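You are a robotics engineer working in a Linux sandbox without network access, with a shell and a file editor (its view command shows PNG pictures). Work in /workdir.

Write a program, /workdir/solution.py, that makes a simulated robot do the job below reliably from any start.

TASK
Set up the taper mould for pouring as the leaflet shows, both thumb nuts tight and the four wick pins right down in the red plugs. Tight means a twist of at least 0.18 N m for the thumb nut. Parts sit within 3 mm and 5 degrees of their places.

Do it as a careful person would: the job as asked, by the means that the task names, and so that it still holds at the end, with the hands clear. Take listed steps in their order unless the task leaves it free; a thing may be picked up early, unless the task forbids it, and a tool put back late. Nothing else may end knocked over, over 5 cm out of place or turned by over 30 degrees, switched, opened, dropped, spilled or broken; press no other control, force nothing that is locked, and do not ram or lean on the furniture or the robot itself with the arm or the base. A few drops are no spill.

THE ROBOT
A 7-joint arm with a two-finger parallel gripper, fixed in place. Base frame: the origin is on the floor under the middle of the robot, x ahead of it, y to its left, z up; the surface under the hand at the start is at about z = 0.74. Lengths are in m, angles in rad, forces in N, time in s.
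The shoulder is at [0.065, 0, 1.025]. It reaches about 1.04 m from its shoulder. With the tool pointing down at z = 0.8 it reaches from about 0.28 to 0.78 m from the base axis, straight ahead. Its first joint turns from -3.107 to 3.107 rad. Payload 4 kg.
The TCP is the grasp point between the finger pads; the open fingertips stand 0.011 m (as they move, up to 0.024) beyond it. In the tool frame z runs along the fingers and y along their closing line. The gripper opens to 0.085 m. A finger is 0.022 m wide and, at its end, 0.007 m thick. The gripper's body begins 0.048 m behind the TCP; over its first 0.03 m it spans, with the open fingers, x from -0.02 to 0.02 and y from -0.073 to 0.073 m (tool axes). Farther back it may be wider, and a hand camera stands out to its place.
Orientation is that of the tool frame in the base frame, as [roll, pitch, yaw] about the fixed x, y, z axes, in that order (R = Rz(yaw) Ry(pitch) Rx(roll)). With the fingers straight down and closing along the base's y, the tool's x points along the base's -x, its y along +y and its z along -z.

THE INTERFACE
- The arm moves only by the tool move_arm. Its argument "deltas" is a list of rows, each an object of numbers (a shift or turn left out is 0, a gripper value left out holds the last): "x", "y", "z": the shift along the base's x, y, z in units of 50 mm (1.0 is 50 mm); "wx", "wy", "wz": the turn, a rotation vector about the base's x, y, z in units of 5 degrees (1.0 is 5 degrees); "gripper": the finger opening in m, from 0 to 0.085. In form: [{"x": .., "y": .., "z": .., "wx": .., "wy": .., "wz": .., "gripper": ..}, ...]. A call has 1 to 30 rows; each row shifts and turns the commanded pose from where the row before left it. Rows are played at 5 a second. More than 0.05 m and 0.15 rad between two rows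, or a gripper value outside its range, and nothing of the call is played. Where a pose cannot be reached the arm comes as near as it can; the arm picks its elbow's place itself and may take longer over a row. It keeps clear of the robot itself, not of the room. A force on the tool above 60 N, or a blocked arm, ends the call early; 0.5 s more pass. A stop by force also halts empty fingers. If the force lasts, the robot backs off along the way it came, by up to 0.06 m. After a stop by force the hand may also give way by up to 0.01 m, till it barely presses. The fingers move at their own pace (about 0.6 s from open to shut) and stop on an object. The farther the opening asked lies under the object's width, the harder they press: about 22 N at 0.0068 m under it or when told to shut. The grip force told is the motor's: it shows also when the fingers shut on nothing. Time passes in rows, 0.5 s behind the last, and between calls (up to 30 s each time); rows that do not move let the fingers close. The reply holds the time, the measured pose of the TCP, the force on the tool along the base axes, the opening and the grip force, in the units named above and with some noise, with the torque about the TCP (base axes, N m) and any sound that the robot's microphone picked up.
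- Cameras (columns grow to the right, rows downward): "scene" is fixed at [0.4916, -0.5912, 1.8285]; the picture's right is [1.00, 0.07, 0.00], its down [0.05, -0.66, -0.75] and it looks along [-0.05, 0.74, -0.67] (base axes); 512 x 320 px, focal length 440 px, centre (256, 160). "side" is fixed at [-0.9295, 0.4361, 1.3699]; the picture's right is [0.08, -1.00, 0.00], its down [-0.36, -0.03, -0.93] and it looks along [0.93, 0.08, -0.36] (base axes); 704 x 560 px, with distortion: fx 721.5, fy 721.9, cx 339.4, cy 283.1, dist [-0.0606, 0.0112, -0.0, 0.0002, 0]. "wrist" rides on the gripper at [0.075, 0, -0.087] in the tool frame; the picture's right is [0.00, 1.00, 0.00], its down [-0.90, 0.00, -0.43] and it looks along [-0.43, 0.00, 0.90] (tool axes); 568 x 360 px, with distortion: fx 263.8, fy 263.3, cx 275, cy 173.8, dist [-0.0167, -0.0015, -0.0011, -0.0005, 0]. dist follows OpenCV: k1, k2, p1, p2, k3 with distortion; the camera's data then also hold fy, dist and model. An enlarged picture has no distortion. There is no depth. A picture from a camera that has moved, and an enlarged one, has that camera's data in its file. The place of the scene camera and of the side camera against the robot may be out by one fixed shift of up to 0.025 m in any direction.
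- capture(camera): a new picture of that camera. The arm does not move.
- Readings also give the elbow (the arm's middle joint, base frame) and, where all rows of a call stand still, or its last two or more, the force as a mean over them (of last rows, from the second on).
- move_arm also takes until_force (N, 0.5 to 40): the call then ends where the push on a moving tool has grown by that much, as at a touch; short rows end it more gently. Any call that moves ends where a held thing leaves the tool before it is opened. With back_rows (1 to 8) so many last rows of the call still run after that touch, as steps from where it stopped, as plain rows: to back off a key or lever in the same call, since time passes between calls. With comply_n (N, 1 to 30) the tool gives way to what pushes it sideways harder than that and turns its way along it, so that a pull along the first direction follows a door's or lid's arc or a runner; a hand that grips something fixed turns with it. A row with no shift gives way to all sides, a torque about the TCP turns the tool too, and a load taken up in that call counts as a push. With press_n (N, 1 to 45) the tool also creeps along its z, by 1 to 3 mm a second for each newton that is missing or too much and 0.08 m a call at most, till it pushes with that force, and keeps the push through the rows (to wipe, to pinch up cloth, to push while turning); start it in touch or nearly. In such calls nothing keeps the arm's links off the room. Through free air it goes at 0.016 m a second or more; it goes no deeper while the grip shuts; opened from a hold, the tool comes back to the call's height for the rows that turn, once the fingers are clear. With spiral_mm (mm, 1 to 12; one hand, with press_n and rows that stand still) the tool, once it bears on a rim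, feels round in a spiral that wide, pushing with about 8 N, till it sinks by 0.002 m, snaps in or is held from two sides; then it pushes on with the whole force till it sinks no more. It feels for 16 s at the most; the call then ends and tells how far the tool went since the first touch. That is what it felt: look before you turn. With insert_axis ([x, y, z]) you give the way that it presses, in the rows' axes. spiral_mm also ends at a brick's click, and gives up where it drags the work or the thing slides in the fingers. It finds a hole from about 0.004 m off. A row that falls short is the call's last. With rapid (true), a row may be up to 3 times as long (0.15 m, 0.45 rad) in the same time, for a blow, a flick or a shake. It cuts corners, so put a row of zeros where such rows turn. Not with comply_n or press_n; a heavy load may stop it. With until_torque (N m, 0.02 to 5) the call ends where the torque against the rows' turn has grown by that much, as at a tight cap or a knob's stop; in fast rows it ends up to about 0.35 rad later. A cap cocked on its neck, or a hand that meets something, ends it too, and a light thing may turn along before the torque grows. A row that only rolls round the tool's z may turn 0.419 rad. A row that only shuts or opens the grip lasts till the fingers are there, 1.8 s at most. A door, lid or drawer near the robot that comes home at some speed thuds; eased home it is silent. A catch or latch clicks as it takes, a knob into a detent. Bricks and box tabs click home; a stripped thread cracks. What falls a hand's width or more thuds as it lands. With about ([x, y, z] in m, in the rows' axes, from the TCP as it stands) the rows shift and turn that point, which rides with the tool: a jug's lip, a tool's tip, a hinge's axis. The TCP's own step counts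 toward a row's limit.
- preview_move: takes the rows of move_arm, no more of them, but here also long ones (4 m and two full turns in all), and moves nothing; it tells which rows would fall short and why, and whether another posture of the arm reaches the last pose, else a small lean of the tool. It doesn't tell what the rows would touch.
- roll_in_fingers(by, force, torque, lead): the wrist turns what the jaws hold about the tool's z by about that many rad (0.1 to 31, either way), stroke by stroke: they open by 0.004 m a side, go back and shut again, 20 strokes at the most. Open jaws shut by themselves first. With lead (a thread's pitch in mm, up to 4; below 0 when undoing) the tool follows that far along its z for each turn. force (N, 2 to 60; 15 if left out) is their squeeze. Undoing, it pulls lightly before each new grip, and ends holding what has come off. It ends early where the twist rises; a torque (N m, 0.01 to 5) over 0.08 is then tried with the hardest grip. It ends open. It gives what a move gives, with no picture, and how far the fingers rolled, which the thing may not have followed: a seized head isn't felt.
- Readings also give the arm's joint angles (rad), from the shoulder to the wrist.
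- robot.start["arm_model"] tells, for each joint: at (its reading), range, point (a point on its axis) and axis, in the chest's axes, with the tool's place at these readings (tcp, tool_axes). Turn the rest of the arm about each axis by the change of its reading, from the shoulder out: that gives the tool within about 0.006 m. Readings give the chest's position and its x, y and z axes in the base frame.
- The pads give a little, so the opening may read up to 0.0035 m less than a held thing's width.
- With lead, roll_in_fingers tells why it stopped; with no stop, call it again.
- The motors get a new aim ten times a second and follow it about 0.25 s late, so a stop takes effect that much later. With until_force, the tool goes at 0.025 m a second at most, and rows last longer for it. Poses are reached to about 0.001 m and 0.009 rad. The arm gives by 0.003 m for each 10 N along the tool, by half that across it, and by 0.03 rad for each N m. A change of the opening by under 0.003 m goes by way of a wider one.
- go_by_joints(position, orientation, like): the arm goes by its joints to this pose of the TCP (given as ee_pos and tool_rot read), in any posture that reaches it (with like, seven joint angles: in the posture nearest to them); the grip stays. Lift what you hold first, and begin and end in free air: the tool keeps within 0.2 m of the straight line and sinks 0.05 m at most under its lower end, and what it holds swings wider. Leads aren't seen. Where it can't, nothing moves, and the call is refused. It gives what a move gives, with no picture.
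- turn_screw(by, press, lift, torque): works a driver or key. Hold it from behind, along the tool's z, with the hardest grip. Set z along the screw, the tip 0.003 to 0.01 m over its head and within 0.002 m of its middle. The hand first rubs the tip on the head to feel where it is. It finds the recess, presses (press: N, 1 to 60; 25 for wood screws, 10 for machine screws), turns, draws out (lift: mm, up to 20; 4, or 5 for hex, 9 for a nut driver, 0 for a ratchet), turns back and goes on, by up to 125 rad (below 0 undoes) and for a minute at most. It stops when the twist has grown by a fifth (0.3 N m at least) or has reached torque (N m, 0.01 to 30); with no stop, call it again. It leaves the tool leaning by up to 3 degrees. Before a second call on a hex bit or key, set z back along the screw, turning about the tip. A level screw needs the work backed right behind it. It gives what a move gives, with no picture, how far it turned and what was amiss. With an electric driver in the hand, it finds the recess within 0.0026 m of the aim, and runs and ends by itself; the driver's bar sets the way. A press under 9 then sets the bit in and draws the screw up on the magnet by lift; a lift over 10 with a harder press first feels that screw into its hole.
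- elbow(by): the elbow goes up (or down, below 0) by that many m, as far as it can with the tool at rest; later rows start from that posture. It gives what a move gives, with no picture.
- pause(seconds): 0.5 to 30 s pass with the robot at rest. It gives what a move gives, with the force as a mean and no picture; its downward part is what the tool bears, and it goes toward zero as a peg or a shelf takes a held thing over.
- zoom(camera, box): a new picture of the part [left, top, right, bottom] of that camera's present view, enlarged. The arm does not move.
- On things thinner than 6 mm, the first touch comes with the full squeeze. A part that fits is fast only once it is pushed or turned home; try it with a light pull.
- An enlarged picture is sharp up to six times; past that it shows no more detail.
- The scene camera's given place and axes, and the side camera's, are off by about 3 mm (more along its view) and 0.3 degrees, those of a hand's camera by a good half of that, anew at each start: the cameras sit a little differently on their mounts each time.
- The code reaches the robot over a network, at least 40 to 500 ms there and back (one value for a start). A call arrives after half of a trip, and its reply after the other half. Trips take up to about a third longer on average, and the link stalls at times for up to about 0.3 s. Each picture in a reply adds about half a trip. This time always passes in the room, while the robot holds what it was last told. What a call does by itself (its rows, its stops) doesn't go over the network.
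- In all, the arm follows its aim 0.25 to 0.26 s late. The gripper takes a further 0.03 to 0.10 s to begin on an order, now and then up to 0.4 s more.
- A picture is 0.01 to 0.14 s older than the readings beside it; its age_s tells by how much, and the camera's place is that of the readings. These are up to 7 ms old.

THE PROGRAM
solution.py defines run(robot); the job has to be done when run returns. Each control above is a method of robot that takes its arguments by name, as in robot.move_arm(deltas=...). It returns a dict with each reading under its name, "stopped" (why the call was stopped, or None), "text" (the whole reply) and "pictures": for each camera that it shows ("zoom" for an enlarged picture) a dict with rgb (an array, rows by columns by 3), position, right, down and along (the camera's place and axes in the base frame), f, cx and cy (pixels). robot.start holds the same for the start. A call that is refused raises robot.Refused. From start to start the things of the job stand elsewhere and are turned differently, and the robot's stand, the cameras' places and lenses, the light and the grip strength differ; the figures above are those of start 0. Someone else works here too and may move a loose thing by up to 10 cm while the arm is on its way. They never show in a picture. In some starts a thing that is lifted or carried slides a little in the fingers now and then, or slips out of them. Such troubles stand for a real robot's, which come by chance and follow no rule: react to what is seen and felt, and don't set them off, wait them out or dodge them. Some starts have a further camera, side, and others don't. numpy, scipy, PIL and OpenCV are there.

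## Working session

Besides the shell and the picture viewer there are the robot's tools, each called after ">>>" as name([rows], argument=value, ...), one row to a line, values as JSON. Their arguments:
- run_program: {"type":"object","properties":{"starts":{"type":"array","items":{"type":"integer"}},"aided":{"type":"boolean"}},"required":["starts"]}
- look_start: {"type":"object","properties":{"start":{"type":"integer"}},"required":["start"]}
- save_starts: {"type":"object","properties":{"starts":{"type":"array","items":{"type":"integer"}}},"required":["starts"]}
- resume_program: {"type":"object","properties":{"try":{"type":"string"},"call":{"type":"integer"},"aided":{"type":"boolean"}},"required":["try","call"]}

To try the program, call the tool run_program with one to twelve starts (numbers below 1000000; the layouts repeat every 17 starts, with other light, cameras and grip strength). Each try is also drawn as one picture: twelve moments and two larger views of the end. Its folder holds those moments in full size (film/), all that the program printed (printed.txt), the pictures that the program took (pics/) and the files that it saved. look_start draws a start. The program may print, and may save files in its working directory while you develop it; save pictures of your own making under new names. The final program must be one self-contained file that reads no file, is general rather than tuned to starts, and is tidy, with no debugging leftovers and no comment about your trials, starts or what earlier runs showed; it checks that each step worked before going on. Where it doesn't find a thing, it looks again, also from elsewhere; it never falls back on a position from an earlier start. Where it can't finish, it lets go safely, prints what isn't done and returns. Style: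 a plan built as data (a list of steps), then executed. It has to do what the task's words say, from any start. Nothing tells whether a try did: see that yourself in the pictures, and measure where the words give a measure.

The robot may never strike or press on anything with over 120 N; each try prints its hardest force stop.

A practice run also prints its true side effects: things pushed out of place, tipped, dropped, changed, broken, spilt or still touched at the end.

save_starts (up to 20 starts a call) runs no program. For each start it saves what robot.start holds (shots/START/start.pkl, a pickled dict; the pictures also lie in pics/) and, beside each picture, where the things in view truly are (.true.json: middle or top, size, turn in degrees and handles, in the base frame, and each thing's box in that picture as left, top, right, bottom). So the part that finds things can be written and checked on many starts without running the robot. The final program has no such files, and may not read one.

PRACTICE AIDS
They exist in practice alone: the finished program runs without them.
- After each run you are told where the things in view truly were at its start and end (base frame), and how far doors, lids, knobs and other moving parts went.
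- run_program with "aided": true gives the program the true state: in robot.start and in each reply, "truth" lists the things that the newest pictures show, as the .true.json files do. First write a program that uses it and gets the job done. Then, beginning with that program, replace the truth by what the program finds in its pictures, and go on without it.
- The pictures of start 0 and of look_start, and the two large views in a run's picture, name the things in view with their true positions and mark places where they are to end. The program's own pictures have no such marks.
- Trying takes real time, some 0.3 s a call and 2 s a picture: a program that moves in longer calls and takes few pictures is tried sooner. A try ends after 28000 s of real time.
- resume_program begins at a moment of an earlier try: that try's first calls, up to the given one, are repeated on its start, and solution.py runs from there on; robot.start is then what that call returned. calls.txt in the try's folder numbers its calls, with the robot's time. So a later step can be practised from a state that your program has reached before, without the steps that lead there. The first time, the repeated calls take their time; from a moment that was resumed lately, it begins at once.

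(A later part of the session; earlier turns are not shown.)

```bash
cd /workdir && cat src/d_finder.py src/e_arm.py
```

```text
# ---------------------------------------------------------------------------------------------------
# Finding things: patches of colour on level planes give guesses, which the edge models then test
# ---------------------------------------------------------------------------------------------------

WOOD = np.array([0.38, 0.42])

# Colours by log(red / green), log(green / blue) and log brightness against the bench's wood.
COLOURS = {
    "wood": lambda warm, yellow, light: (abs(warm - 0.4) < 0.2) & (abs(yellow - 0.42) < 0.2),
    "foreign": lambda *tint: ~COLOURS["wood"](*tint),
    "red": lambda warm, yellow, light: (warm > 0.7) & (yellow < 0.45),
    "green": lambda warm, yellow, light: (warm < -0.25) & (yellow > 0.1),
    "blue": lambda warm, yellow, light: (warm < -0.08) & (yellow < -0.17),
    "gold": lambda warm, yellow, light: (yellow - 0.5 * warm > 0.5) & (warm > 0.05),
    "white": lambda warm, yellow, light: (abs(warm) < 0.2) & (abs(yellow) < 0.17) & (light > -0.5),
    "black": lambda warm, yellow, light: light < -0.95,
    "beech": lambda warm, yellow, light: (abs(warm - 0.11) < 0.11) & (abs(yellow - 0.33) < 0.17),
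}

# A thing shows as a patch of colour at a height in mm. The patch may be a ring with a `wall`, or the rim
# of a mass that is at least `bulk` wide. `rests` are the poses that the thing may have over its patch;
# a fallen pin has none, as its shank shows how it lies.
Sign = namedtuple("Sign", "colour height patch rests spread wall bulk", defaults=(math.inf, 0))


def resting(height, about=X, degrees=0, at=(0, 0, 0), turns=1):
    """The poses of a part that is turned over by some degrees, with a point of it at a height in mm."""
    rotations = [turn(2 * math.pi * k / turns * Z) @ turn(degrees * DEG * about) for k in range(turns)]
    return [pose((height * Z - rotation @ at) * MM, rotation) for rotation in rotations]


FLAT, LOOSE = leeway(8, 1.5, 1, 4), leeway(8, 10, 12, 20)
SIGNS = {
    LEAFLET: [Sign("foreign", 10, block(215, 20, 1), resting(25, X, 60, (0, 29, 0), 2), leeway(50, 2, 1, 3),
                   bulk=0.11)],
    BASE: [Sign("blue", 15, block(135, 40, 1), [pose(x * MM * X) for x in both(15, 30, 45)], FLAT)],
    HEAD: [Sign("green", 18, block(132, 24, 1), resting(0) + resting(24, X, 180), leeway(8, 4, 3, 4)),
           Sign("green", 35, block(132, 14, 1), resting(24, X, 90, (0, 0, 12), 2), leeway(8, 4, 3, 4))],
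    GUIDE: [Sign("white", 17, block(132, 10, 1), resting(12) + resting(0), leeway(8, 5, 4, 4))],
    PLUG: [Sign("red", 14, drum(15, 1), resting(0) + resting(24, X, 180), FLAT),
           Sign("red", 16, drum(15, 1), resting(14.4, Y, 90, (0, 0, 10), 8), leeway(5, 2, 6, 25))],
    NUT: [Sign("gold", 12, drum(13, 1), resting(0) + resting(14, X, 180), FLAT),
          Sign("gold", 16, drum(12, 1), resting(13, Y, 90, (0, 0, 9), 8), leeway(5, 2, 3, 25))],
    TUBE: [Sign("white", top, drum(13.2, 1), resting(top - 90), leeway(6, 4, 1, 1), 3.4 * MM) for top in (90, 100)]
    + [Sign("white", 25, block(42, 10, 1), resting(13, Y, 90, (0, 0, 45)) + resting(35, Y, 60, (0, 0, 45), 2), LOOSE)],
    PIN: [Sign("black", 132, drum(7, 1), resting(6.5), leeway(6, 2, 1, 1)),
          Sign("black", 7, drum(8, 1), None, leeway(4, 3, 3, 3))],
}

# The heights in mm of what a fallen thing may lie on: the bench, things on it, and the top of the mould.
FLOORS = (*range(0, 43, 6), 118, 126, 134, 142, 154)


def tints(view):
    return view.log[..., 0] - view.log[..., 1], view.log[..., 1] - view.log[..., 2], view.log.max(-1)


def within(polygon, point):
    """How far inside a level polygon a point lies."""
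    return cv2.pointPolygonTest(polygon, (float(point[0]), float(point[1])), True)


def apart(kind, place, middles):
    return all(norm(carry(place, kind.middle) - middle) > 0.85 * kind.width for middle in middles)


def along_shank(knob, views):
    """The pose of a pin with its knob at a point, turned to where the pictures show a thin line."""
    length = PIN.middle[2]
    ways = np.vstack([circle(180) * math.cos(slope) + math.sin(slope) * Z for slope in np.arange(-87, 45, 3) * DEG])
    ways = ways[knob[2] + length * ways[:, 2] > BENCH - 5 * MM]
    points = knob + ways[:, None] * np.linspace(0.2, 0.97, 12)[:, None] * length
    total, count = np.zeros((2, len(ways)))
    for view in views:
        aside = 3 * MM * unit(np.cross(ways[:, None], points - view.eye))
        left, middle, right = (sample(view.log, view.project(points + side * aside)) for side in (-1, 0, 1))
        ridge = norm([middle - left, middle - right], axis=-1).min(0) - norm(left - right, axis=-1) / 2
        shown = view.shows(points)
        total, count = total + (np.clip(ridge, 0, 0.3) * shown).sum(1), count + shown.sum(1)
    way = ways[(total / (count + 12)).argmax()]
    return pose(knob + length * way, turn(swing(Z, -way)))


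class Chart:
    """Pictures laid out on level planes over a part of the bench."""

    def __init__(self, views, centre, radius, bench=None):
        self.views, self.bench = views, bench
        self.low, self.span = np.array(centre[:2]) - radius, 2 * radius
        colours = [np.stack(tints(view), -1)[::4, ::4].reshape(-1, 3) for view in views]
        woods = [each[COLOURS["wood"](*each.T)] for each in colours]
        usual = np.median(np.vstack(woods + [[*WOOD, 5.2]]), axis=0)
        self.casts = [(*usual[:2] - WOOD, np.median(wood[:, 2]) if len(wood) > 1000 else usual[2]) for wood in woods]

    def points(self, height, cell):
        steps = np.arange(round(self.span / cell)) * cell
        x, y = np.meshgrid(self.low[0] + steps, self.low[1] + steps)
        return np.stack([x, y, np.full_like(x, height)], -1)

    def share(self, colour, height, cell):
        """For each cell of a level plane, the share of the pictures that show a colour there."""
        count = round(self.span / cell)
        total, seen = np.zeros((2, count, count), np.float32)
        coarse = self.points(height, 6 * MM)
        square = np.float32([(0, 0), (1, 0), (0, 1), (1, 1)])
        for view, cast in zip(self.views, self.casts):
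            shown = view.shows(coarse)
            if shown.any():
                mask = COLOURS[colour](*(tint - shift for tint, shift in zip(tints(view), cast))).astype(np.float32)
                mask = cv2.GaussianBlur(mask, (0, 0), max(0.3, 0.4 * cell / view.pixel_size(coarse[shown][0])))
                cells = (view.on_level(square * 200, height)[:, :2] - self.low) / cell
                mapping = cv2.getPerspectiveTransform(square * 200, cells.astype(np.float32))
                weight = cv2.warpAffine(shown.astype(np.float32), np.eye(2, 3) * 6 * MM / cell, (count, count))
                total += cv2.warpPerspective(mask, mapping, (count, count)) * weight
                seen += weight
        return total / np.maximum(seen, 0.5)

    def bench_under(self, point):
        """The outline of the bench that a point stands on."""
        points = self.points(BENCH, 5 * MM)[..., :2]
        labels, _ = ndimage.label(ndimage.binary_opening(self.share("wood", BENCH, 5 * MM) > 0.6, iterations=3))
        near = labels[(norm(points - point[:2], axis=-1) < 0.2) & (labels > 0)]
        return cv2.convexHull(points[np.isin(labels, near)].astype(np.float32))

    def fixtures(self):
        """Points on the beech racks and rests: the wide ones stand high, the slim ones low."""
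        cell = 4 * MM
        points, beech = self.points(BENCH, cell), self.share("beech", BENCH + 15 * MM, cell) > 0.6
        beech = ndimage.binary_opening(beech) & (ndimage.uniform_filter(self.share("wood", BENCH, cell), 40) > 0.3)
        wide = ndimage.binary_opening(ndimage.binary_closing(beech, iterations=3), np.ones((6, 6)))
        return np.vstack([points[beech] + 10 * MM * Z] + [points[wide] + height * MM * Z for height in (23, 36)])

    def clearings(self):
        """Points on the bench with bare wood round them."""
        cell = 5 * MM
        points, bare = self.points(BENCH, cell), self.share("wood", BENCH, cell) > 0.6
        room = ndimage.distance_transform_edt(bare) * cell
        return [point for point in points[::4, ::4][room[::4, ::4] > 0.02] if within(self.bench, point) > 0.02]

    def patches(self, sign, floor, taken):
        """The scores and frames of the places on a floor where a sign's patch shows, away from some points."""
        length, width, _ = sign.patch.half
        cell = np.clip(min(width / 3, sign.wall / 2.5), 1.3 * MM, 5 * MM)
        share = self.share(sign.colour, BENCH + (floor + sign.height) * MM, cell)
        if sign.bulk:
            core = ndimage.distance_transform_edt(ndimage.uniform_filter(share, 5) > 0.3) * cell > sign.bulk / 2
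            share *= ndimage.distance_transform_edt(~core) * cell < 0.7 * sign.bulk
        margin = np.clip(width / 2, 3 * MM, 8 * MM)
        steps = np.arange(-math.ceil((length + margin) / cell), math.ceil((length + margin) / cell) + 1) * cell
        grid = np.stack([*np.meshgrid(steps, steps), np.zeros((len(steps),) * 2)], -1)
        angles = [0.0] if sign.patch.round else np.arange(0, math.pi, min(10 * DEG, 0.6 * width / length))
        best, heading = np.zeros((2, *share.shape), np.float32)
        for angle in angles:
            depth = distance([sign.patch._replace(half=np.array([length, width, 1]))], grid @ turn(angle * Z))
            inside = (depth < 0) & (depth > -sign.wall)
            around = ~inside & (depth < margin)
            score = cv2.filter2D(share, -1, inside / inside.sum() - around / around.sum())
            heading[score > best] = angle
            best = np.maximum(best, score)
        peaks = np.argwhere((best > 0.3) & (best == ndimage.maximum_filter(best, round(2 * width / cell) + 1)))
        found = []
        for peak in sorted(map(tuple, peaks), key=lambda peak: -best[peak]):
            spot = self.low + np.array(peak[::-1]) * cell
            if (self.bench is None or within(self.bench, spot) > 0) and all(norm(spot - t[:2]) > width for t in taken):
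                found.append((best[peak], pose((*spot, BENCH + floor * MM), turn(heading[peak] * Z))))
        return found

    def guesses(self, sign, frame):
        if sign.rests is None:
            return [along_shank(carry(frame, sign.height * MM * Z), self.views)]
        return [frame @ rest for rest in sign.rests]

    def find(self, kind, wanted, taken=(), floors=(0,)):
        """Poses with their agreements, the best first, for things of a kind that are not at the taken points."""
        trials, found = [], []
        for floor, sign in itertools.product(floors, SIGNS[kind]):
            for _, frame in self.patches(sign, floor, taken)[:wanted + 3]:
                reach = 2 * sign.spread[0] / 3 + 2 * MM
                fits = [fit(kind, guess, self.views, sign.spread, reach) for guess in self.guesses(sign, frame)]
                trials.append(max(fits, key=lambda trial: trial[1] + 0.1 * (lean(trial[0]) < 10 * DEG)))
            found = []
            for place, quality in sorted(trials, key=lambda trial: -trial[1]):
                if apart(kind, place, [*taken, *(carry(other, kind.middle) for other, _ in found)]):
                    found.append((place, quality))
            if sum(quality > 0.7 for _, quality in found) >= wanted:
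                break
        return found

    def examine(self, kind, taken):
        """The best pose, with its agreement, for one thing that may lie anyhow and on anything."""
        trials = [(None, 0.0)]
        for sign in SIGNS[kind]:
            patches = [patch for floor in FLOORS for patch in self.patches(sign, floor, taken)[:1]]
            for _, frame in sorted(patches, key=lambda patch: -patch[0])[:2]:
                place, quality = best_fit(kind, self.guesses(sign, frame), self.views, LOOSE, 9 * MM)
                tipped = [turned(place, angle * DEG * frame[:3, :3] @ axis, carry(place, kind.middle))
                          for angle in (0, 12, 30) for axis in circle(4 if angle else 1)]
                trials += [(place, quality), best_fit(kind, tipped, self.views, LOOSE, 7 * MM, 0.88)]
        return max((trial for trial in trials if trial[0] is None or apart(kind, trial[0], taken)),
                   key=lambda trial: trial[1])


# ---------------------------------------------------------------------------------------------------
# The arm and its hand
# ---------------------------------------------------------------------------------------------------

SHOULDER = np.array([0.06, 0, 1.025])
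UPPER_ARM, FOREARM, WRIST = 0.4208, 0.3143, 0.3095
LENS = pose((0.075, 0, -0.087), turn(-25.4 * DEG * Y) @ turn(90 * DEG * Z))
FULL_OPENING = 0.085


def fingertip(opening):
    """How far the fingertips stand beyond the TCP."""
    return math.sqrt(0.05715 ** 2 - (opening / 2 - 0.0051) ** 2) - 0.0325


@functools.lru_cache(maxsize=64)
def hand(opening):
    """The solids of the gripper and its camera, in the tool frame."""
    gap, tip = opening / 2 / MM, fingertip(opening) / MM
    solids = [block(20, 43, (-100, -48)), drum(38, (-170, -98)), drum(47, (-350, -170)),
              block((-54, -30), 18, (-121, -81)), block((30, 98), 22, (-128, -81)),
              block((30, 78), 43, (-162, -137)), block(18, max(68, gap + 31), (-100, -60))]
    for side in (-1, 1):
        solids += [block(11, (side * gap, side * (gap + 7)), (tip - 6, tip)),
                   block(11, (side * gap, side * (gap + 14)), (tip - 43, tip - 6)),
                   block(18, (side * gap, side * (gap + 31)), (tip - 62, tip - 41))]
    return solids


@functools.lru_cache(maxsize=64)
def hand_corners(opening):
    return skin(hand(opening), 0.05)


def pointing(heading, pitch=0.0):
    """The orientation with the fingers down, tipped by `pitch` toward the camera's heading."""
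    return turn(heading * Z) @ turn(-pitch * Y) @ np.diag([-1.0, 1, -1])


def bearing(point):
    return math.atan2(point[1] - SHOULDER[1], point[0] - SHOULDER[0])


def joints(tool):
    """The joint angles for a pose with the elbow up; None if it is out of easy reach."""
    wrist = tool[:3, 3] - WRIST * tool[:3, 2]
    reach = wrist - SHOULDER
    span = norm(reach)
    if not 0.27 < span < UPPER_ARM + FOREARM - 0.012:
        return None
    elbow = math.acos((span ** 2 - UPPER_ARM ** 2 - FOREARM ** 2) / (2 * UPPER_ARM * FOREARM))
    shoulder = math.acos(reach[2] / span) - math.asin(FOREARM * math.sin(elbow) / span)
    last = (turn(bearing(wrist) * Z) @ turn((shoulder + elbow) * Y)).T @ tool[:3, :3] @ turn(math.pi * Z)
    bend = math.acos(np.clip(last[2, 2], -1, 1))
    angles = [bearing(wrist), shoulder, 0.0, elbow, -math.atan2(last[1, 2], last[0, 2]), bend,
              -math.atan2(last[2, 1], -last[2, 0])]
    return angles if 0.15 < bend < 1.95 and abs(angles[4]) < 1.5 and abs(angles[6]) < 2.8 else None


def polar(tool):
    """A pose as bearing, radius, height, spin and tilt. Even steps in these never unwind the wrist."""
    angle = bearing(tool[:3, 3])
    rotation = turn(-angle * Z) @ tool[:3, :3]
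    tilt = swing(-Z, rotation[:, 2])
    level = turn(-tilt) @ rotation
    return np.array([angle, norm((tool[:3, 3] - SHOULDER)[:2]), tool[2, 3],
                     math.atan2(level[1, 0], level[0, 0]), tilt[0], tilt[1]])


def from_polar(angle, radius, height, spin, tilt_x, tilt_y):
    around = turn(angle * Z)
    return pose(SHOULDER * (X + Y) + radius * around[:, 0] + height * Z,
                around @ turn([tilt_x, tilt_y, 0]) @ pointing(spin + math.pi))


def sweep(start, end, step=0.04):
    """Poses on an arc round the shoulder."""
    a, b = polar(start), polar(end)
    change = b - a
    length = norm([change[0] * max(a[1], b[1]), change[1], change[2]])
    count = math.ceil(max(length / step, (abs(change[0]) + norm(change[3:])) / 0.13, 1))
    return [from_polar(*(a + change * (k + 1) / count)) for k in range(count)]


def between(start, end, share):
    moved = turned(start, turn_between(start, end) * share, start[:3, 3])
    return shifted(moved, (end[:3, 3] - start[:3, 3]) * share)


def line(start, end, step=0.04):
    """Poses on a straight line."""
    count = math.ceil(max(norm(end[:3, 3] - start[:3, 3]) / step, norm(turn_between(start, end)) / 0.13, 1))
    return [between(start, end, (k + 1) / count) for k in range(count)]


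class Arm:
    """Moves the robot and takes pictures with the hand camera."""

    def __init__(self, robot):
        self.robot = robot
        self.mount = np.eye(4)
        self.note(robot.start)
        start = robot.start["pictures"]["wrist"]
        self.focal, self.centre = start["f"], np.array([start["cx"], start["cy"]])
        self.size = np.array(start["rgb"].shape[1::-1])

    def note(self, reply, aim=None):
        """Keeps a reply's readings; returns whether the call ran to its end.

        Rows count from the commanded pose, which is reckoned halfway between the aim and the reading.
        """
        self.reply, self.width = reply, reply["gripper_width"]
        self.tool = self.aim = pose(reply["ee_pos"], Rotation.from_euler("xyz", reply["tool_rot"]).as_matrix())
        if aim is not None and not reply["stopped"] and self.near(aim, 2.5 * MM):
            self.aim = between(aim, self.tool, 0.5)
        return not reply["stopped"]

    def follow(self, poses, opening=None, **options):
        for k in range(0, len(poses), 29):
            part, rows = poses[k:k + 29], []
            for start, end in zip([self.aim] + part, part):
                values = [*(end[:3, 3] - start[:3, 3]) / 0.05, *turn_between(start, end) / (5 * DEG)]
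                rows.append(dict(zip(("x", "y", "z", "wx", "wy", "wz"), map(float, values))))
            if opening is not None:
                rows[0]["gripper"] = float(opening)
            if not self.note(self.robot.move_arm(deltas=rows + [{}], **options), part[-1]):
                return False
        return True

    def go(self, tool, step=0.04, **options):
        return self.follow(line(self.tool, tool, step), **options)

    def shift(self, vector, step=0.04, **options):
        return self.go(shifted(self.tool, vector), step, **options)

    def miss(self, tool, points=((0, 0, 0),)):
        """How far some points that ride with the tool are from where a pose would have them."""
        return carry(tool, points) - carry(self.tool, points)

    def near(self, tool, tolerance):
        return norm(self.miss(tool, np.eye(3) * 0.05), axis=1).max() < tolerance

    def settle(self, tool, tolerance, points=((0, 0, 0),)):
        """Corrects the pose, all but its height, till the points are within a tolerance."""
        for _ in range(4):
            if norm(self.miss(tool, points)[:, :2], axis=1).max() < tolerance:
                break
            self.go(shifted(tool, (self.tool[2, 3] - tool[2, 3]) * Z), 0.01, until_force=6)

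    def grip(self, opening):
        self.note(self.robot.move_arm(deltas=[{"gripper": float(opening)}, {}]), self.aim)

    def feel_in(self):
        """Presses down and feels round for the way in."""
        self.note(self.robot.move_arm(deltas=[{}] * 5, press_n=12, spiral_mm=2.5, insert_axis=[0, 0, -1]))

    def roll(self, turns, twist):
        """Screws a nut on by so many turns or till it takes a twist; tells if it took that."""
        made, tight = 0, False
        for _ in range(6):
            if made < turns - 0.1 and not tight:
                angle = min(31, 2 * math.pi * (turns - made))
                self.note(self.robot.roll_in_fingers(by=angle, force=15, torque=twist, lead=PITCH / MM))
                made += abs(self.reply["fingers rolled"]) / (2 * math.pi)
                tight = "torque asked for" in (self.reply["stopped"] or "")
        return tight

    def untangle(self):
        """In free air, brings the elbow back over the line from the shoulder to the wrist."""
        angles = self.reply["joint angles"]
        angle, radius, height, *_ = polar(self.tool)
        if abs(angles[2]) < 0.6 and abs(wrap(angles[0] - angle)) < 0.8 and abs(angles[6]) < 2.6:
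            return
        tools = [from_polar(angle, out, height, spin, 0, 0) for out in (radius, 0.45) for spin in both(1.2, 2.2)]
        for tool in sorted(filter(joints, tools), key=lambda tool: abs(joints(tool)[6] - angles[6])):
            orientation = Rotation.from_matrix(tool[:3, :3]).as_euler("xyz")
            try:
                self.note(self.robot.go_by_joints(position=tool[:3, 3].tolist(), orientation=orientation.tolist(),
                                                  like=joints(tool)))
                return
            except self.robot.Refused:
                continue

    def picture(self, box):
        """A picture of a part of the camera's view, given in shares of its width and height."""
        pixels = [float(edge) for edge in np.multiply(box, np.tile(self.size, 2))]
        view = View(self.robot.zoom(camera="wrist", box=pixels)["pictures"]["zoom"])
        view.camera = view.camera @ self.mount
        view.screens = [(self.tool, hand(self.width + 2 * MM))]
        return view

    def picture_of(self, points, margin=0.15):
        """A picture enlarged on some points, as far as the camera sees them."""
        local = carry(inverse(self.tool @ LENS), points)
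        shares = np.clip((self.centre + self.focal * local[:, :2] / np.maximum(local[:, 2:], 0.01)) / self.size, 0, 1)
        low, high = shares.min(0), shares.max(0)
        half = np.clip((0.5 + margin) * (high - low).max(), 1 / 12, 0.499)
        middle = np.clip((low + high) / 2, half + 1e-4, 1 - half - 1e-4)
        return self.picture([*(middle - half), *(middle + half)])
```

```bash
cd /workdir && cat src/f_planner.py src/g_scene.py
```

```text
# ---------------------------------------------------------------------------------------------------
# Choosing grips and ways
# ---------------------------------------------------------------------------------------------------

Hold = namedtuple("Hold", "tool width cost square")
Stance = namedtuple("Stance", "cost tool opening")
NO_STANCE = Stance(math.inf, None, None)
FLOOR, OVERHEAD = BENCH + 1.8 * MM, BENCH + 0.175


def holds(kind, face, xs, zs, angles, width=None, site=np.eye(4), lever=1.0):
    """Ways to hold a part, as tool poses in its frame.

    The fingers close along the site's y on a `face` (half its length and its span of heights) and come
    down at one of the angles, with their tips at one of xs and zs. An off-centre grip costs 1 per `lever`.
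    """
    width = width or kind.width
    half, low, high = face
    core = np.array([(x, 0, z) for x in np.arange(-half, half + 1, 2) for z in np.arange(low + 0.5, high)]) * MM
    result = []
    for angle, x, z in itertools.product(angles, xs, zs):
        rotation = pointing(0, angle * DEG)
        tip = pose((x * MM, 0, z * MM), rotation)
        local = carry(inverse(tip), core)
        touched = core[(np.abs(local[:, 0]) < 9.5 * MM) & (local[:, 2] < 0) & (local[:, 2] > -30 * MM), 2]
        tool = site @ shifted(tip, -fingertip(width) * rotation[:, 2])
        if len(touched) > 3 and min(distance(hand(width + 8 * MM), carry(inverse(tool), kind.skin)).min(),
                                    distance(kind.solids, carry(tool, hand_corners(width + 8 * MM))).min()) > 0.8 * MM:
            contact = min(1, np.ptp(touched) / (min(high - low - 1, 20) * MM))
            offset = norm((site @ tip)[:2, 3])
            result.append(Hold(tool, width, 2 * (1 - contact) + offset / lever, angle == 0 and offset < 1 * MM))
    return result


STEEP, SQUARE_ON, OVER = both(15, 30, 45, 60), both(75, 90)[1:], both(120, 135, 150)[1:]
HOLDS = {
    PLUG: holds(PLUG, (0, 0, 14), both(5), (4.5, 6, 7.7, 9.5, 11), STEEP + SQUARE_ON + OVER, lever=0.02),
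    TUBE: holds(TUBE, (0, 0, 90), both(3, 6), (66, 74), STEEP, lever=0.02)
    + holds(TUBE, (0, 0, 90), both(3, 6), (45, 62, 78), SQUARE_ON, lever=0.02),
    HEAD: holds(HEAD, (130, 0, 24), both(15, 30), (5, 9, 13), both(15, 30, 45) + OVER, lever=0.015)
    + holds(HEAD, (20, 9, 24), both(5), (11, 13.5, 15.5, 17.5), both(15, 30, 40), 36 * MM,
            pose((0.114, 0, 0), turn(90 * DEG * Z)), lever=0.03),
    GUIDE: holds(GUIDE, (130, 0, 8), both(20, 40, 60, 80), (1.6, 3.5, 5), both(10, 20), lever=0.05),
    NUT: holds(NUT, (0, 4, 14), both(5), (3.5, 5.5, 7.5, 9.5), STEEP + SQUARE_ON + OVER, lever=0.02),
    PIN: holds(PIN, (0, 117, 131), both(1.5, 3.5), (113, 116, 119, 122), STEEP + SQUARE_ON, lever=0.02),
}
KNURL, = holds(NUT, (0, 4, 14), [0], [5.5], [0])


def twins(kind, place):
    """The poses that leave a thing as it is."""
    places, count = [place], 24 if kind.round else 2
    if kind.reversible:
        places.append(place @ pose(2 * kind.middle, turn(math.pi * X)))
    if kind.round:
        places = [each @ pose(rotation=turn(math.atan2(each[2, 1], each[2, 0]) * Z)) for each in places]
    return [each @ pose(rotation=turn(2 * math.pi * k / count * Z)) for each in places for k in range(count)]


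def strain(downward):
    """The cost of a tilted tool, from the downward part of its direction."""
    tilt = np.arccos(np.clip(downward, -1, 1))
    return np.where(tilt < 63 * DEG, (tilt / (25 * DEG)) ** 2 + tilt, np.inf)


def lowest(tool, opening):
    return carry(tool, hand_corners(opening))[:, 2].min()


def clearance(frame, solids, points):
    """How near some points come to solids in a frame, up to 30 mm."""
    local = carry(inverse(frame), points)
    low = np.min([solid.centre - solid.half for solid in solids], axis=0) - 0.03
    high = np.max([solid.centre + solid.half for solid in solids], axis=0) + 0.03
    return distance(solids, local[((local > low) & (local < high)).all(1)]).min(initial=0.03)


def stance(kind, place, hold, obstacles, rise, margins):
    """The best tool pose and opening for a hold on a part at a place, from where it must lift by `rise`."""
    best = NO_STANCE
    for twin in twins(kind, place):
        tool = twin @ hold.tool
        cost = strain(-tool[2, 2]) + 3 * abs(tool[2, 1])
        if cost >= best.cost or abs(tool[2, 1]) > 0.52:
            continue
        angles, floor = joints(tool), lowest(tool, hold.width)
        if floor < FLOOR or angles is None or joints(shifted(tool, rise * Z)) is None:
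            continue
        cost += 0.04 * angles[6] ** 2
        if cost >= best.cost:
            continue
        lens, middle = carry(shifted(tool, 0.03 * Z), LENS[:3, 3]), tool[:3, 3] + 0.02 * tool[:3, 2]
        near = obstacles[obstacles[:, 2] > floor - 1 * MM]
        shares = np.clip((near - middle) @ (lens - middle) / norm(lens - middle) ** 2, 0.2, 1)
        cost += 0.5 * (norm(near - middle - shares[:, None] * (lens - middle), axis=1).min(initial=1) < 0.012)
        for margin in margins:
            opening = hold.width + 2 * margin
            room = clearance(tool, hand(opening), near)
            total = cost + 3 * (1 - min(room, 0.012) / 0.012) ** 2 + 100 * (margins[0] - margin)
            if room > 1.5 * MM and total < best.cost and lowest(tool, opening) > FLOOR - 1 * MM:
                best = Stance(total, tool, opening)
    return best


Transfer = namedtuple("Transfer", "cost hold pick drop")
NO_TRANSFER = Transfer(math.inf, None, None, None)


def transfers(kind, start, ends, options, obstacles, rise=0.04):
    """For each of some ends, the best of some holds for taking a part there, to be lowered by `rise`."""
    directions = np.array([hold.tool[:3, 2] for hold in options])

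    def least_strain(place):
        return strain(np.max([-directions @ twin[2, :3] for twin in twins(kind, place)], axis=0))

    def around(place):
        return obstacles[norm(obstacles[:, :2] - place[:2, 3], axis=1) < 0.45]

    here, picks = around(start), {}
    floors = least_strain(start) + [hold.cost for hold in options]
    for end in ends:
        there, bounds, best = around(end), floors + least_strain(end), NO_TRANSFER
        for k in np.argsort(bounds, kind="stable"):
            if bounds[k] >= best.cost:
                break
            if k not in picks:
                picks[k] = stance(kind, start, options[k], here, 0.04, (9 * MM, 4.5 * MM))
            if options[k].cost + picks[k].cost < best.cost:
                drop = stance(kind, end, options[k], there, rise, (4 * MM,))
                move = Transfer(options[k].cost + picks[k].cost + drop.cost, options[k], picks[k], drop)
                best = min(best, move, key=lambda each: each.cost)
        yield best


def seating_holds(kind):
    """The holds that a part may be set in with. Only slim parts are set in with a tilted tool."""
    return [hold for hold in HOLDS[kind] if hold.square or kind in (GUIDE, PIN)]


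def handy(kind, place, obstacles):
    """Whether a part at a place could be gripped for seating, or else be stood upright."""
    options = seating_holds(kind) if lean(place) < 10 * DEG else HOLDS[kind]
    upright = pose((*carry(place, kind.middle)[:2], BENCH), turn(math.atan2(-place[0, 1], place[1, 1]) * Z))
    return next(transfers(kind, place, [upright], options, obstacles)).hold is not None


def fingertips_on(point, obstacles, slide=0 * Z):
    """The handiest pose with the shut fingertips on a point, from which they can slide some way; or None."""
    for pitch in np.arange(0, 50, 15) * DEG:
        tools = []
        for heading in np.arange(0, 360, 15) * DEG:
            rotation = pointing(heading, pitch)
            corners = hand_corners(0) @ rotation.T
            tool = pose(point - corners[corners[:, 2] < corners[:, 2].min() + 1 * MM].mean(0), rotation)
            stops = [shifted(tool, shift) for shift in (0, slide, 0.03 * Z)]
            if all(map(joints, stops)) and min(clearance(stop, hand(0), obstacles) for stop in stops) > 3 * MM:
                tools.append(tool)
        if tools:
            return min(tools, key=lambda tool: abs(joints(tool)[6]))
    return None


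def facing(target, heading, pitch, away):
    """The tool pose from which the camera has a target in the clear part of its picture."""
    rotation = pointing(heading, pitch)
    return pose(target - away * rotation @ turn(-12 * DEG * Y) @ Z - rotation @ LENS[:3, 3], rotation)


def station(angle, radius, height):
    """A tool pose for looking down on a slice of the bench."""
    return facing(from_polar(angle, radius, height, 0, 0, 0)[:3, 3], angle + 90 * DEG, -12 * DEG, 0)


def viewpoints(target, obstacles, count):
    """Tool poses in free air that show a target from above and from as different sides as can be reached."""
    tools = [facing(target, heading * DEG, pitch * DEG, away)
             for heading in range(0, 360, 30) for pitch in (-26, -10, 12, 32, 48) for away in (0.34, 0.44)]
    tools = [tool for tool in filter(joints, tools)
             if lowest(tool, 0) > OVERHEAD and clearance(tool, hand(FULL_OPENING), obstacles) > 0.025]
    if not tools:
        return []
    sights = np.array([carry(tool, LENS[:3, 3]) - target for tool in tools])
    costs = norm(sights, axis=1) + 0.02 * np.abs([joints(tool)[6] for tool in tools])
    chosen = [np.argmax(unit(sights)[:, 2] - costs)]
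    while len(chosen) < min(count, len(tools)):
        spacing = np.min([norm(unit(sights) - unit(sights[k]), axis=1) for k in chosen], axis=0)
        chosen.append(np.argmax(spacing - costs))
    return sorted((tools[k] for k in set(chosen)), key=lambda tool: polar(tool)[3])


def lifted(tool, corners, height):
    """The pose lifted till some corners on the tool are above a height."""
    return shifted(tool, max(0, height - carry(tool, corners)[:, 2].min()) * Z)


def raised(tool, corners, height):
    """The pose lifted above a height, and drawn in till it is in reach."""
    tool = lifted(tool, corners, height)
    for _ in range(60):
        if norm(tool[:3, 3] - WRIST * tool[:3, 2] - SHOULDER) < UPPER_ARM + FOREARM - 0.0121:
            break
        tool = shifted(tool, -0.005 * unit((tool[:3, 3] - SHOULDER) * (X + Y)))
    return tool


def way(start, end, solids, obstacles, step):
    """Poses that lead up from one pose, across over everything, and down to another."""
    corners, tall = skin(solids, 0.05), obstacles[obstacles[:, 2] > OVERHEAD - 0.01]
    best = (-math.inf, None)
    for height, radius in itertools.product(np.arange(OVERHEAD, 1.05, 0.03), (math.inf, 0.45)):
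        stops = [raised(tool, corners, height) for tool in (start, end)]
        stops[1:1] = [from_polar(*np.minimum(polar(tool), [9, radius, 9, 9, 9, 9])) for tool in stops]
        across = [raised(tool, corners, height) for a, b in zip(stops, stops[1:]) for tool in sweep(a, b, step)]
        room = min(clearance(tool, solids, tall) for tool in across)
        if room > best[0] + 1 * MM:
            best = (room, line(start, stops[0], step) + across + line(stops[-1], end, step))
        if room > 0.025:
            break
    return best[1]


# ---------------------------------------------------------------------------------------------------
# What is known of the bench
# ---------------------------------------------------------------------------------------------------


class Seat(namedtuple("Seat", "kind x entry foot home")):
    """Where a part goes along the base, in mm, and how high its foot stands: when it first meets what
    holds it, when it is let go, and when it is home."""

    @property
    def depth(self):
        return (self.entry - self.foot) * MM


PLUGS = [Seat(PLUG, x, 18, 12, 12) for x in SOCKETS]
TUBES = [Seat(TUBE, x, 36, 26, 26) for x in SOCKETS]
HEAD_SEAT, GUIDE_SEAT = Seat(HEAD, 0, 154, 110, 110), Seat(GUIDE, 0, 154, 134, 134)
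NUTS = [Seat(NUT, x, 154, 147.5, 142) for x in STUDS]
PINS = [Seat(PIN, x, 142, 33, 25) for x in SOCKETS]
SEATS = [*PLUGS, *TUBES, HEAD_SEAT, GUIDE_SEAT, *NUTS, *PINS]

MOVABLE = (HEAD, GUIDE, PLUG, NUT, TUBE, PIN)
WORKSPACE = ((0.35, 0.2), 0.75)
LEAFLET_SCREEN = [block(218, (-6, 315), (-2, 14))]
WALL = skin([block(900, (200, 200), (0, 600))], 0.025)
COLUMN = skin([drum(90, (740, 1100), 40)], 0.02)


@dataclass(eq=False)
class Thing:
    kind: Kind
    place: np.ndarray

    @property
    def middle(self):
        return carry(self.place, self.kind.middle)

    @property
    def corners(self):
        return carry(self.place, self.kind.corners)

    @property
    def skin(self):
        return carry(self.place, self.kind.skin)

    def gap(self, other):
        return distance(self.kind.solids, carry(inverse(self.place), other.skin)).min()


def level(place):
    return pose((*place[:2, 3], BENCH), turn(math.atan2(place[1, 0], place[0, 0]) * Z))


def locate(thing, views, reach):
    """Fits a thing anew, taking it as level, and as on the bench, where it nearly is."""
    kind = thing.kind
    place, _ = fit(kind, thing.place, views, leeway(4, 3, 3, 3), reach)
    standing = abs(place[2, 2]) > math.cos(4 * DEG)
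    if standing and kind is PIN:
        return place
    if standing:
        place = turned(place, swing(place[:3, 2], np.sign(place[2, 2]) * Z), carry(place, kind.middle))
    gap = carry(place, kind.skin)[:, 2].min() - BENCH
    grounded = gap < 3.5 * MM
    spread = leeway(2, 0.01 if grounded else 1, 0.02 if standing else 0.3, 1)
    return fit(kind, shifted(place, -gap * grounded * Z), views, spread, 1.5 * MM)[0]


class Scene:
    """The base, the parts that sit in it, the parts that lie loose, and what else is in the way."""

    def __init__(self, base, views):
        self.base = Thing(BASE, base)
        self.seated, self.loose = {}, []
        self.outline = Chart(views, *WORKSPACE).bench_under(self.base.middle)
        leaflets = Chart(views, *WORKSPACE, self.outline).find(LEAFLET, 1)
        self.leaflet = next((place for place, quality in leaflets if quality > 0.55), None)
        self.fixtures, self.spots = np.zeros((0, 3)), []

    def chart(self, views, centre, radius):
        return Chart(self.screened(views), centre, radius, self.outline)

    def place_of(self, seat, foot):
        return self.base.place @ pose(np.array([seat.x, 0, foot]) * MM)

    def move_base(self, place):
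        if place[:3, 0] @ self.base.place[:3, 0] < 0:
            place = place @ pose(rotation=turn(math.pi * Z))
        change = level(place) @ inverse(self.base.place)
        for thing in [self.base, *self.seated.values()]:
            thing.place = change @ thing.place

    def things(self, *but):
        return [thing for thing in (self.base, *self.seated.values(), *self.loose) if thing not in but]

    def middles(self, kind):
        return [thing.middle for thing in self.things() if thing.kind is kind]

    def missing(self, kind):
        return kind.count - len(self.middles(kind))

    def obstacles(self, *but):
        """Points on everything that the hand must keep off."""
        points = [COLUMN, self.fixtures] + [thing.skin for thing in self.things(*but)]
        if self.leaflet is not None:
            points += [carry(self.leaflet, LEAFLET.skin), carry(level(self.leaflet), WALL)]
        return np.vstack(points)

    def screened(self, views, thing=None):
        """The views with the leaflet, and what stands round a thing, marked as in the way."""
        screens = [(self.leaflet, LEAFLET_SCREEN)] if self.leaflet is not None else []
        if thing is not None:
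            screens += [(other.place, other.kind.solids) for other in self.things(thing) if other.gap(thing) < 0.12]
        return [view.behind(screens) for view in views]

    def confirm(self, views):
        """Drops the loose things that are not where the views should show them; tells if all were."""
        count = len(self.loose)
        for thing in list(self.loose):
            mine = self.screened(views, thing)
            if max(visible(thing.kind, thing.place, view) for view in mine) > 0.6:
                if fit(thing.kind, thing.place, mine, leeway(3, 2, 2, 2), 4 * MM)[1] < 0.35:
                    self.loose.remove(thing)
        return len(self.loose) == count

    def covered(self, seat):
        """Whether a part that comes later sits over a seat."""
        return any(abs(later.x - seat.x) * MM < max(later.kind.half_length, seat.kind.half_length)
                   for later in SEATS[SEATS.index(seat) + 1:] if later in self.seated)

    def seat_part(self, seat, place):
        """Notes a part at a place as sitting in a seat, if it does; tells if it does."""
        local = inverse(self.base.place) @ place
        foot = carry(local, seat.kind.middle)[2] - seat.kind.middle[2]
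        part = Thing(seat.kind, self.place_of(seat, np.clip(foot / MM, seat.home, seat.foot)))
        upright = lean(place) < 4 * DEG or seat.kind.reversible and lean(place) > 176 * DEG
        if upright and norm(carry(place, seat.kind.middle) - part.middle) < 3 * MM:
            self.seated[seat] = part
        return seat in self.seated

    def check_seat(self, seat, views):
        """Notes, and tells, whether the views show a part sitting in a seat."""
        self.seated.pop(seat, None)
        places = [self.place_of(seat, foot) for foot in np.arange(seat.home, seat.foot + 2, 4)]
        views = self.screened(views, Thing(seat.kind, places[0]))
        place, quality = best_fit(seat.kind, places, views, leeway(1.5, 3, 2, 0.5), 3 * MM, 0.85)
        return quality > 0.5 and self.seat_part(seat, place)

    def add(self, thing):
        """Notes a part that was found, in a seat or loose."""
        if not any(self.seat_part(seat, thing.place) for seat in SEATS
                   if seat.kind is thing.kind and seat not in self.seated):
            self.loose.append(thing)

    def strays(self, goal):
        """The loose parts that lie on the base, or where a part is to go."""
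        def over_base(thing):
            points = carry(inverse(self.base.place), thing.skin) * (X + Y) + BASE.middle
            return distance(BASE.solids[:1], points).min() < -4 * MM

        return [thing for thing in self.loose if over_base(thing) or goal.gap(thing) < 0.012]

    def clearings(self, thing, rotation):
        """Poses on free parts of the bench for a part that rests in an orientation, the roomiest first."""
        kind = thing.kind
        corners = kind.skin @ rotation.T
        rest = pose(-(corners.min(0) + corners.max(0)) / 2 * (X + Y) - corners[:, 2].min() * Z, rotation)
        headings = [0] if kind.round and lean(rest) < 10 * DEG else np.arange(0, 360, 15) * DEG
        nearest, options = cKDTree(self.obstacles(thing)[:, :2]), []
        for spot in self.spots:
            if 0.3 < norm((spot - SHOULDER)[:2]) < 0.66:
                for heading in headings:
                    place = pose(spot, turn((heading + bearing(spot)) * Z)) @ rest
                    corners = carry(place, kind.corners)
                    room = min(nearest.query(corners[:, :2])[0].min(), *(within(self.outline, c) for c in corners[::5]))
                    if room > 0.012:
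                        options.append((min(room, 0.08) - 0.05 * norm(spot - thing.middle), place))
        ranked = [place for _, place in sorted(options, key=lambda option: -option[0])]
        return [ranked[k] for k in np.unique(np.geomspace(1, len(ranked) + 1, 30)[:-1].astype(int) - 1) if ranked]

    def way_out(self, thing):
        """The short drag that frees a part most and brings it into reach, or lays a bar flat again."""
        if not thing.kind.round and abs(thing.place[2, 1]) > 0.8:
            return -0.04 * unit(thing.place[:3, 2] * (X + Y))
        nearest = cKDTree(self.obstacles(thing))

        def gain(drag):
            room = np.mean([min(nearest.query(thing.skin + share * drag)[0].min(), 0.03) for share in (0.3, 0.6, 1)])
            middle = thing.middle + drag
            return room - 0.5 * max(0, norm((middle - SHOULDER)[:2]) - 0.62) + min(0.05, within(self.outline, middle))

        return max(0.04 * circle(12), key=gain)
```

```bash
cd /workdir && sed -n 1,290p src/h_job.py
```

```text
# ---------------------------------------------------------------------------------------------------
# The job
# ---------------------------------------------------------------------------------------------------

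BEARINGS = np.arange(-57, 118, 13.4) * DEG
UPRIGHT, LYING, LEANING = (turn(degrees * DEG * Y) for degrees in (0, 90, 62))
SNUG, TIGHT = 0.06, 0.27


class Setback(Exception):
    """Something went wrong that another look and another go may mend."""


class Unfinished(Exception):
    """The job cannot be taken further."""


def beside(point):
    """The bearings of the stations round a point."""
    return np.clip(bearing(point), BEARINGS[2], BEARINGS[-3]) + np.arange(-2, 3) * 13 * DEG


class Job:
    def __init__(self, robot):
        self.arm = Arm(robot)
        self.scene = None
        self.held = None
        self.hold = None
        self.source = None

    # Moving about

    def load(self):
        """The solids of the hand and of what it holds, in the tool frame."""
        solids = hand(round(self.arm.width + 2 * MM, 3))
        if self.held is None:
            return solids
        low, high = self.held.corners.min(0), self.held.corners.max(0)
        return solids + [Solid(False, (low + high) / 2, (high - low) / 2)]

    def overhead(self, tool):
        return raised(tool, skin(self.load(), 0.05), OVERHEAD)

    def check_grip(self):
        if self.held is not None and self.arm.width < 2 * MM:
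            name, self.held = self.held.kind.name, None
            raise Setback(f"the {name} has left the fingers")

    def travel(self, tool, opening=None):
        """Goes over everything to a pose in free air."""
        for _ in range(3):
            obstacles = self.scene.obstacles() if self.scene else COLUMN
            path = way(self.arm.tool, tool, self.load(), obstacles, 0.03 if self.held else 0.044)
            self.arm.follow(path, opening)
            self.check_grip()
            if self.arm.near(tool, 6 * MM):
                return
            if self.held is None:
                self.arm.untangle()
        raise Setback("the arm did not get there")

    def lower(self, tool, step=0.02):
        """Goes straight to a pose, ready to stop at a touch."""
        self.arm.go(tool, step, until_force=6)
        self.check_grip()
        if not self.arm.near(tool, 5 * MM):
            raise Setback("the hand met something on its way down")

    def rise(self, height):
        """Goes straight up as far as the arm reaches, and gives up a part that does not come."""
        arm = self.arm
        lift = next((lift for lift in np.arange(height, 0.01, -5 * MM) if joints(shifted(arm.tool, lift * Z))), 0.01)
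        arm.shift(lift * Z, 0.015, until_force=20)
        self.check_grip()
        if self.held is not None and arm.reply["wrist_force"][2] < -15:
            name, self.held = self.held.kind.name, None
            arm.grip(self.hold.width + 8 * MM)
            raise Setback(f"the {name} is stuck")

    # Looking

    def past_load(self, view):
        return view.behind([(self.arm.tool @ self.held.place, self.held.kind.solids)] if self.held else [])

    def picture_of(self, points, margin):
        return self.past_load(self.arm.picture_of(points, margin))

    def survey(self, angles, radius=0.5, height=1.24):
        """Pictures of the bench from stations on an arc round the shoulder."""
        arm, views = self.arm, []
        here = bearing(arm.tool[:3, 3])
        for angle in angles if abs(here - angles[0]) < abs(here - angles[-1]) else angles[::-1]:
            self.travel(station(angle, radius, height), None if self.held else FULL_OPENING)
            views += [self.past_load(arm.picture(box)) for box in ((0.035, 0, 0.635, 0.6), (0.265, 0, 0.865, 0.6))]
        return views

    def views_from(self, tools, points):
        views = []
        for tool in tools:
            self.travel(tool, None if self.held else FULL_OPENING)
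            views.append(self.picture_of(points, 0.08))
        return views

    def views_of_mould(self):
        """Pictures of the mould from all sides, and from close above it."""
        base = self.scene.base
        tools = [facing(base.middle + 0.03 * Z, bearing(base.middle) + heading * DEG, pitch * DEG, 0.35)
                 for heading, pitch in ((60, 17), (134, -40), (226, 17), (300, -40))]
        for side in (90, -90):
            rotation = base.place[:3, :3] @ pointing(side * DEG)
            tools.append(pose(base.middle - 0.04 * rotation[:, 0], rotation))
        obstacles, tools = self.scene.obstacles(), filter(joints, map(self.overhead, tools))
        tools = [tool for tool in tools if clearance(tool, self.load(), obstacles) > 0.015]
        return self.views_from(tools, base.corners)

    def find_base(self, rounds):
        """Surveys the bench till the base shows, or the head that sits over it; returns its pose and the views."""
        topped = self.scene is not None and HEAD_SEAT in self.scene.seated
        kind, floor = (HEAD, HEAD_SEAT.home) if topped else (BASE, 0)
        views = []
        for angles, radius in rounds:
            views += self.survey(angles, radius)
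            for place, quality in Chart(views, *WORKSPACE).find(kind, 1, floors=[floor])[:1]:
                if quality > 0.5:
                    return level(place), views
        raise Unfinished("the base is not to be seen")

    def begin(self):
        """Finds the base, learns from it how the camera sits, and finds everything else."""
        arm = self.arm
        arm.shift(max(0, 1.14 - arm.tool[2, 3]) * Z)
        arm.untangle()
        place, views = self.find_base([(BEARINGS, 0.5), (BEARINGS + 7 * DEG, 0.42)])
        self.scene = scene = Scene(place, views)
        arm.mount, place, quality = calibrate(BASE, place, scene.screened(self.views_of_mould()))
        if quality < 0.7:
            self.scene, arm.mount = None, np.eye(4)
            raise Setback("the base is not as it was seen")
        for view in views:
            view.camera = view.camera @ arm.mount
        scene.move_base(place)
        chart = scene.chart(views, *WORKSPACE)
        scene.fixtures, scene.spots = chart.fixtures(), chart.clearings()
        self.take_stock(chart, undisturbed=True)
        self.search()

    def take_stock(self, chart, undisturbed=False):
        """Finds what is missing on a chart. Whatever may have fallen, or shows badly, gets a closer look."""
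        scene, floors = self.scene, (0,) if undisturbed else (0, 25, 135)
        for kind in filter(scene.missing, MOVABLE):
            wanted = scene.missing(kind)
            for place, quality in chart.find(kind, wanted, scene.middles(kind), floors)[:wanted + 2]:
                if scene.missing(kind) and apart(kind, place, scene.middles(kind)):
                    if undisturbed and quality > 0.65 and lean(place) < 10 * DEG:
                        scene.loose.append(Thing(kind, place))
                    elif quality > 0.15:
                        self.study(Thing(kind, place))

    def study(self, thing):
        """Looks from several sides at what may be a part, and notes how it lies if it is one."""
        scene, kind = self.scene, thing.kind
        points = np.vstack([thing.corners + shift for shift in 0.025 * circle(4)])
        views = self.views_from(viewpoints(points.mean(0), scene.obstacles(), 4), points)
        if views:
            chart = Chart(scene.screened(views, thing), thing.middle, 0.06 + np.ptp(kind.corners, axis=0).max() / 2)
            place, quality = chart.examine(kind, scene.middles(kind))
            if quality > 0.55:
                scene.add(Thing(kind, place))

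    def search(self, point=None):
        """Looks for missing things: round a point first, then all over the bench, then from elsewhere."""
        scene = self.scene
        rounds = [(BEARINGS, 0.5, 1.24, WORKSPACE), (BEARINGS + 7 * DEG, 0.58, 1.2, WORKSPACE)]
        if point is not None:
            rounds.insert(0, (beside(point), 0.5, 1.24, (point, 0.33)))
        for angles, radius, height, area in rounds:
            if any(map(scene.missing, MOVABLE)):
                views = self.survey(angles, radius, height)
                scene.confirm(views)
                self.take_stock(scene.chart(views, *area))

    def inspect(self):
        """Measures the base anew and checks the seats that show; tells if they are filled as they were."""
        scene = self.scene
        for _ in range(3):
            views = self.views_of_mould()
            clear = scene.screened(views, scene.base)
            place, quality = fit(BASE, scene.base.place, clear, leeway(5, 0.01, 0.01, 2), 8 * MM)
            if quality > 0.55:
                break
            scene.move_base(self.find_base([(beside(scene.base.middle), 0.5), (BEARINGS, 0.45)])[0])
        else:
            raise Unfinished("the base cannot be measured")
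        scene.move_base(place)
        before = set(scene.seated)
        for seat in reversed(SEATS):
            if not scene.covered(seat) and (seat in before or self.held is None and scene.missing(seat.kind)):
                scene.check_seat(seat, views)
        return set(scene.seated) == before

    def check_mould(self):
        """Checks with one picture that the mould is where it was; if that does not show, inspects it."""
        scene = self.scene
        top = scene.seated.get(HEAD_SEAT, scene.base)
        views = scene.screened([self.picture_of(top.corners, 0.15)], top)
        place, quality = fit(top.kind, top.place, views, leeway(3, 0.01, 0.01, 1), 5 * MM)
        if quality < 0.5 or norm(carry(place, top.kind.corners) - top.corners, axis=1).max() > 2 * MM:
            self.look_over()

    def look_in_hand(self):
        """Measures how the held part sits in the fingers, wherever it has slid to; tells if that was seen."""
        arm, held = self.arm, self.held
        views = [arm.picture_of(carry(arm.tool, held.corners), 0.3).seen_from(arm.tool)]
        spread = np.array([3 * MM, 0.5 * MM, 3 * MM, 1 * DEG, 4 * DEG, 1 * DEG])
        guesses = [shifted(turned(held.place, angle * DEG * Y, 0.015 * Z), np.array([x, 0, z]) * MM)
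                   for angle in both(8, 16, 26) for z in (0, 6, 12) for x in both(6)]
        place, quality = best_fit(held.kind, guesses, views, spread, 4 * MM, 0.6)
        if quality > 0.45:
            held.place = place
        return quality > 0.45

    def check_seat(self, seat, home=False):
        """Makes sure with a picture that a part sits in its seat and, if asked, that it is right down."""
        scene, kind = self.scene, seat.kind
        corners = carry(scene.place_of(seat, seat.foot), skin(kind.solids[:1], 0.05))
        if not scene.check_seat(seat, [self.picture_of(corners, 0.5 if kind.round else 0.05)]):
            raise Setback(f"the {kind.name} does not sit as it should")
        if home and scene.seated[seat].place[2, 3] > BENCH + (seat.home + 2.5) * MM:
            raise Setback(f"the {kind.name} is not right down")

    # Handling

    def sight(self, thing, views, reach):
        """Adds a picture of a part to the views, and locates the part on them."""
        kind = thing.kind
        margin = 0.4 if kind in (PLUG, TUBE, NUT) else 0.1
        views += self.scene.screened([self.arm.picture_of(thing.corners, margin)], thing)
        thing.place = locate(thing, views, reach)
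        if agreement(kind, thing.place, views[-1:]) < 0.45 * min(1, 2 * visible(kind, thing.place, views[-1])):
            raise Setback(f"the {kind.name} is not as it was seen")

    def take(self, thing, move):
        """Looks at a part from overhead and from close by, grips it and lifts it."""
        arm, scene, kind = self.arm, self.scene, thing.kind
        hold, opening, views = move.hold, move.pick.opening, []
        thing.place = move.pick.tool @ inverse(hold.tool)
        above = self.overhead(shifted(move.pick.tool, 0.04 * Z))
        lookouts = viewpoints(thing.middle, scene.obstacles(), 1) if lean(above) < 160 * DEG else []
        self.travel((lookouts or [above])[0], opening)
        if not scene.confirm([arm.picture((0.15, 0, 0.85, 0.7))]):
            raise Setback("something has been moved")
        scene.loose.remove(thing)
        self.sight(thing, views, 6 * MM)
        if lookouts:
            self.travel(above)
        self.lower(lifted(thing.place @ hold.tool, hand_corners(hold.width), thing.corners[:, 2].max() + 0.025))
        self.sight(thing, views, 3 * MM)
        tool = lifted(thing.place @ hold.tool, hand_corners(hold.width), FLOOR)
        self.lower(tool, 0.01)
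        arm.settle(tool, 0.8 * MM)
        arm.grip(0)
        if not -5 * MM < arm.width - hold.width < 2.5 * MM:
            arm.grip(opening)
            raise Setback(f"the fingers did not close on the {kind.name}")
        self.held, self.hold, self.source = Thing(kind, inverse(arm.tool) @ thing.place), hold, thing.place
        self.rise(0.05)

    def let_go(self):
        """Opens the fingers and draws the hand back; returns the part where it was left."""
        thing = Thing(self.held.kind, self.arm.tool @ self.held.place)
        self.arm.grip(self.hold.width + 8 * MM)
        self.held = None
        self.rise(0.045)
        return thing

    def set_down(self, place):
        """Lowers the held part on a clearing till it bears, and lets it go."""
        self.travel(self.overhead(place @ inverse(self.held.place)))
        self.look_in_hand()
        tool = place @ inverse(self.held.place)
        self.travel(self.overhead(tool))
        self.arm.go(shifted(tool, -3 * MM * Z), 0.01, until_force=5)
        self.check_grip()
        self.scene.loose.append(self.let_go())

    def put_away(self):
        """Sets the held part down on a clearing, or else where it was taken from."""
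        kind, obstacles = self.held.kind, self.scene.obstacles()
        here, hold = Thing(kind, self.arm.tool @ self.held.place), self.hold._replace(tool=inverse(self.held.place))
        places = (place for rest in ([LYING, LEANING] if kind is PIN else [UPRIGHT, LYING])
```

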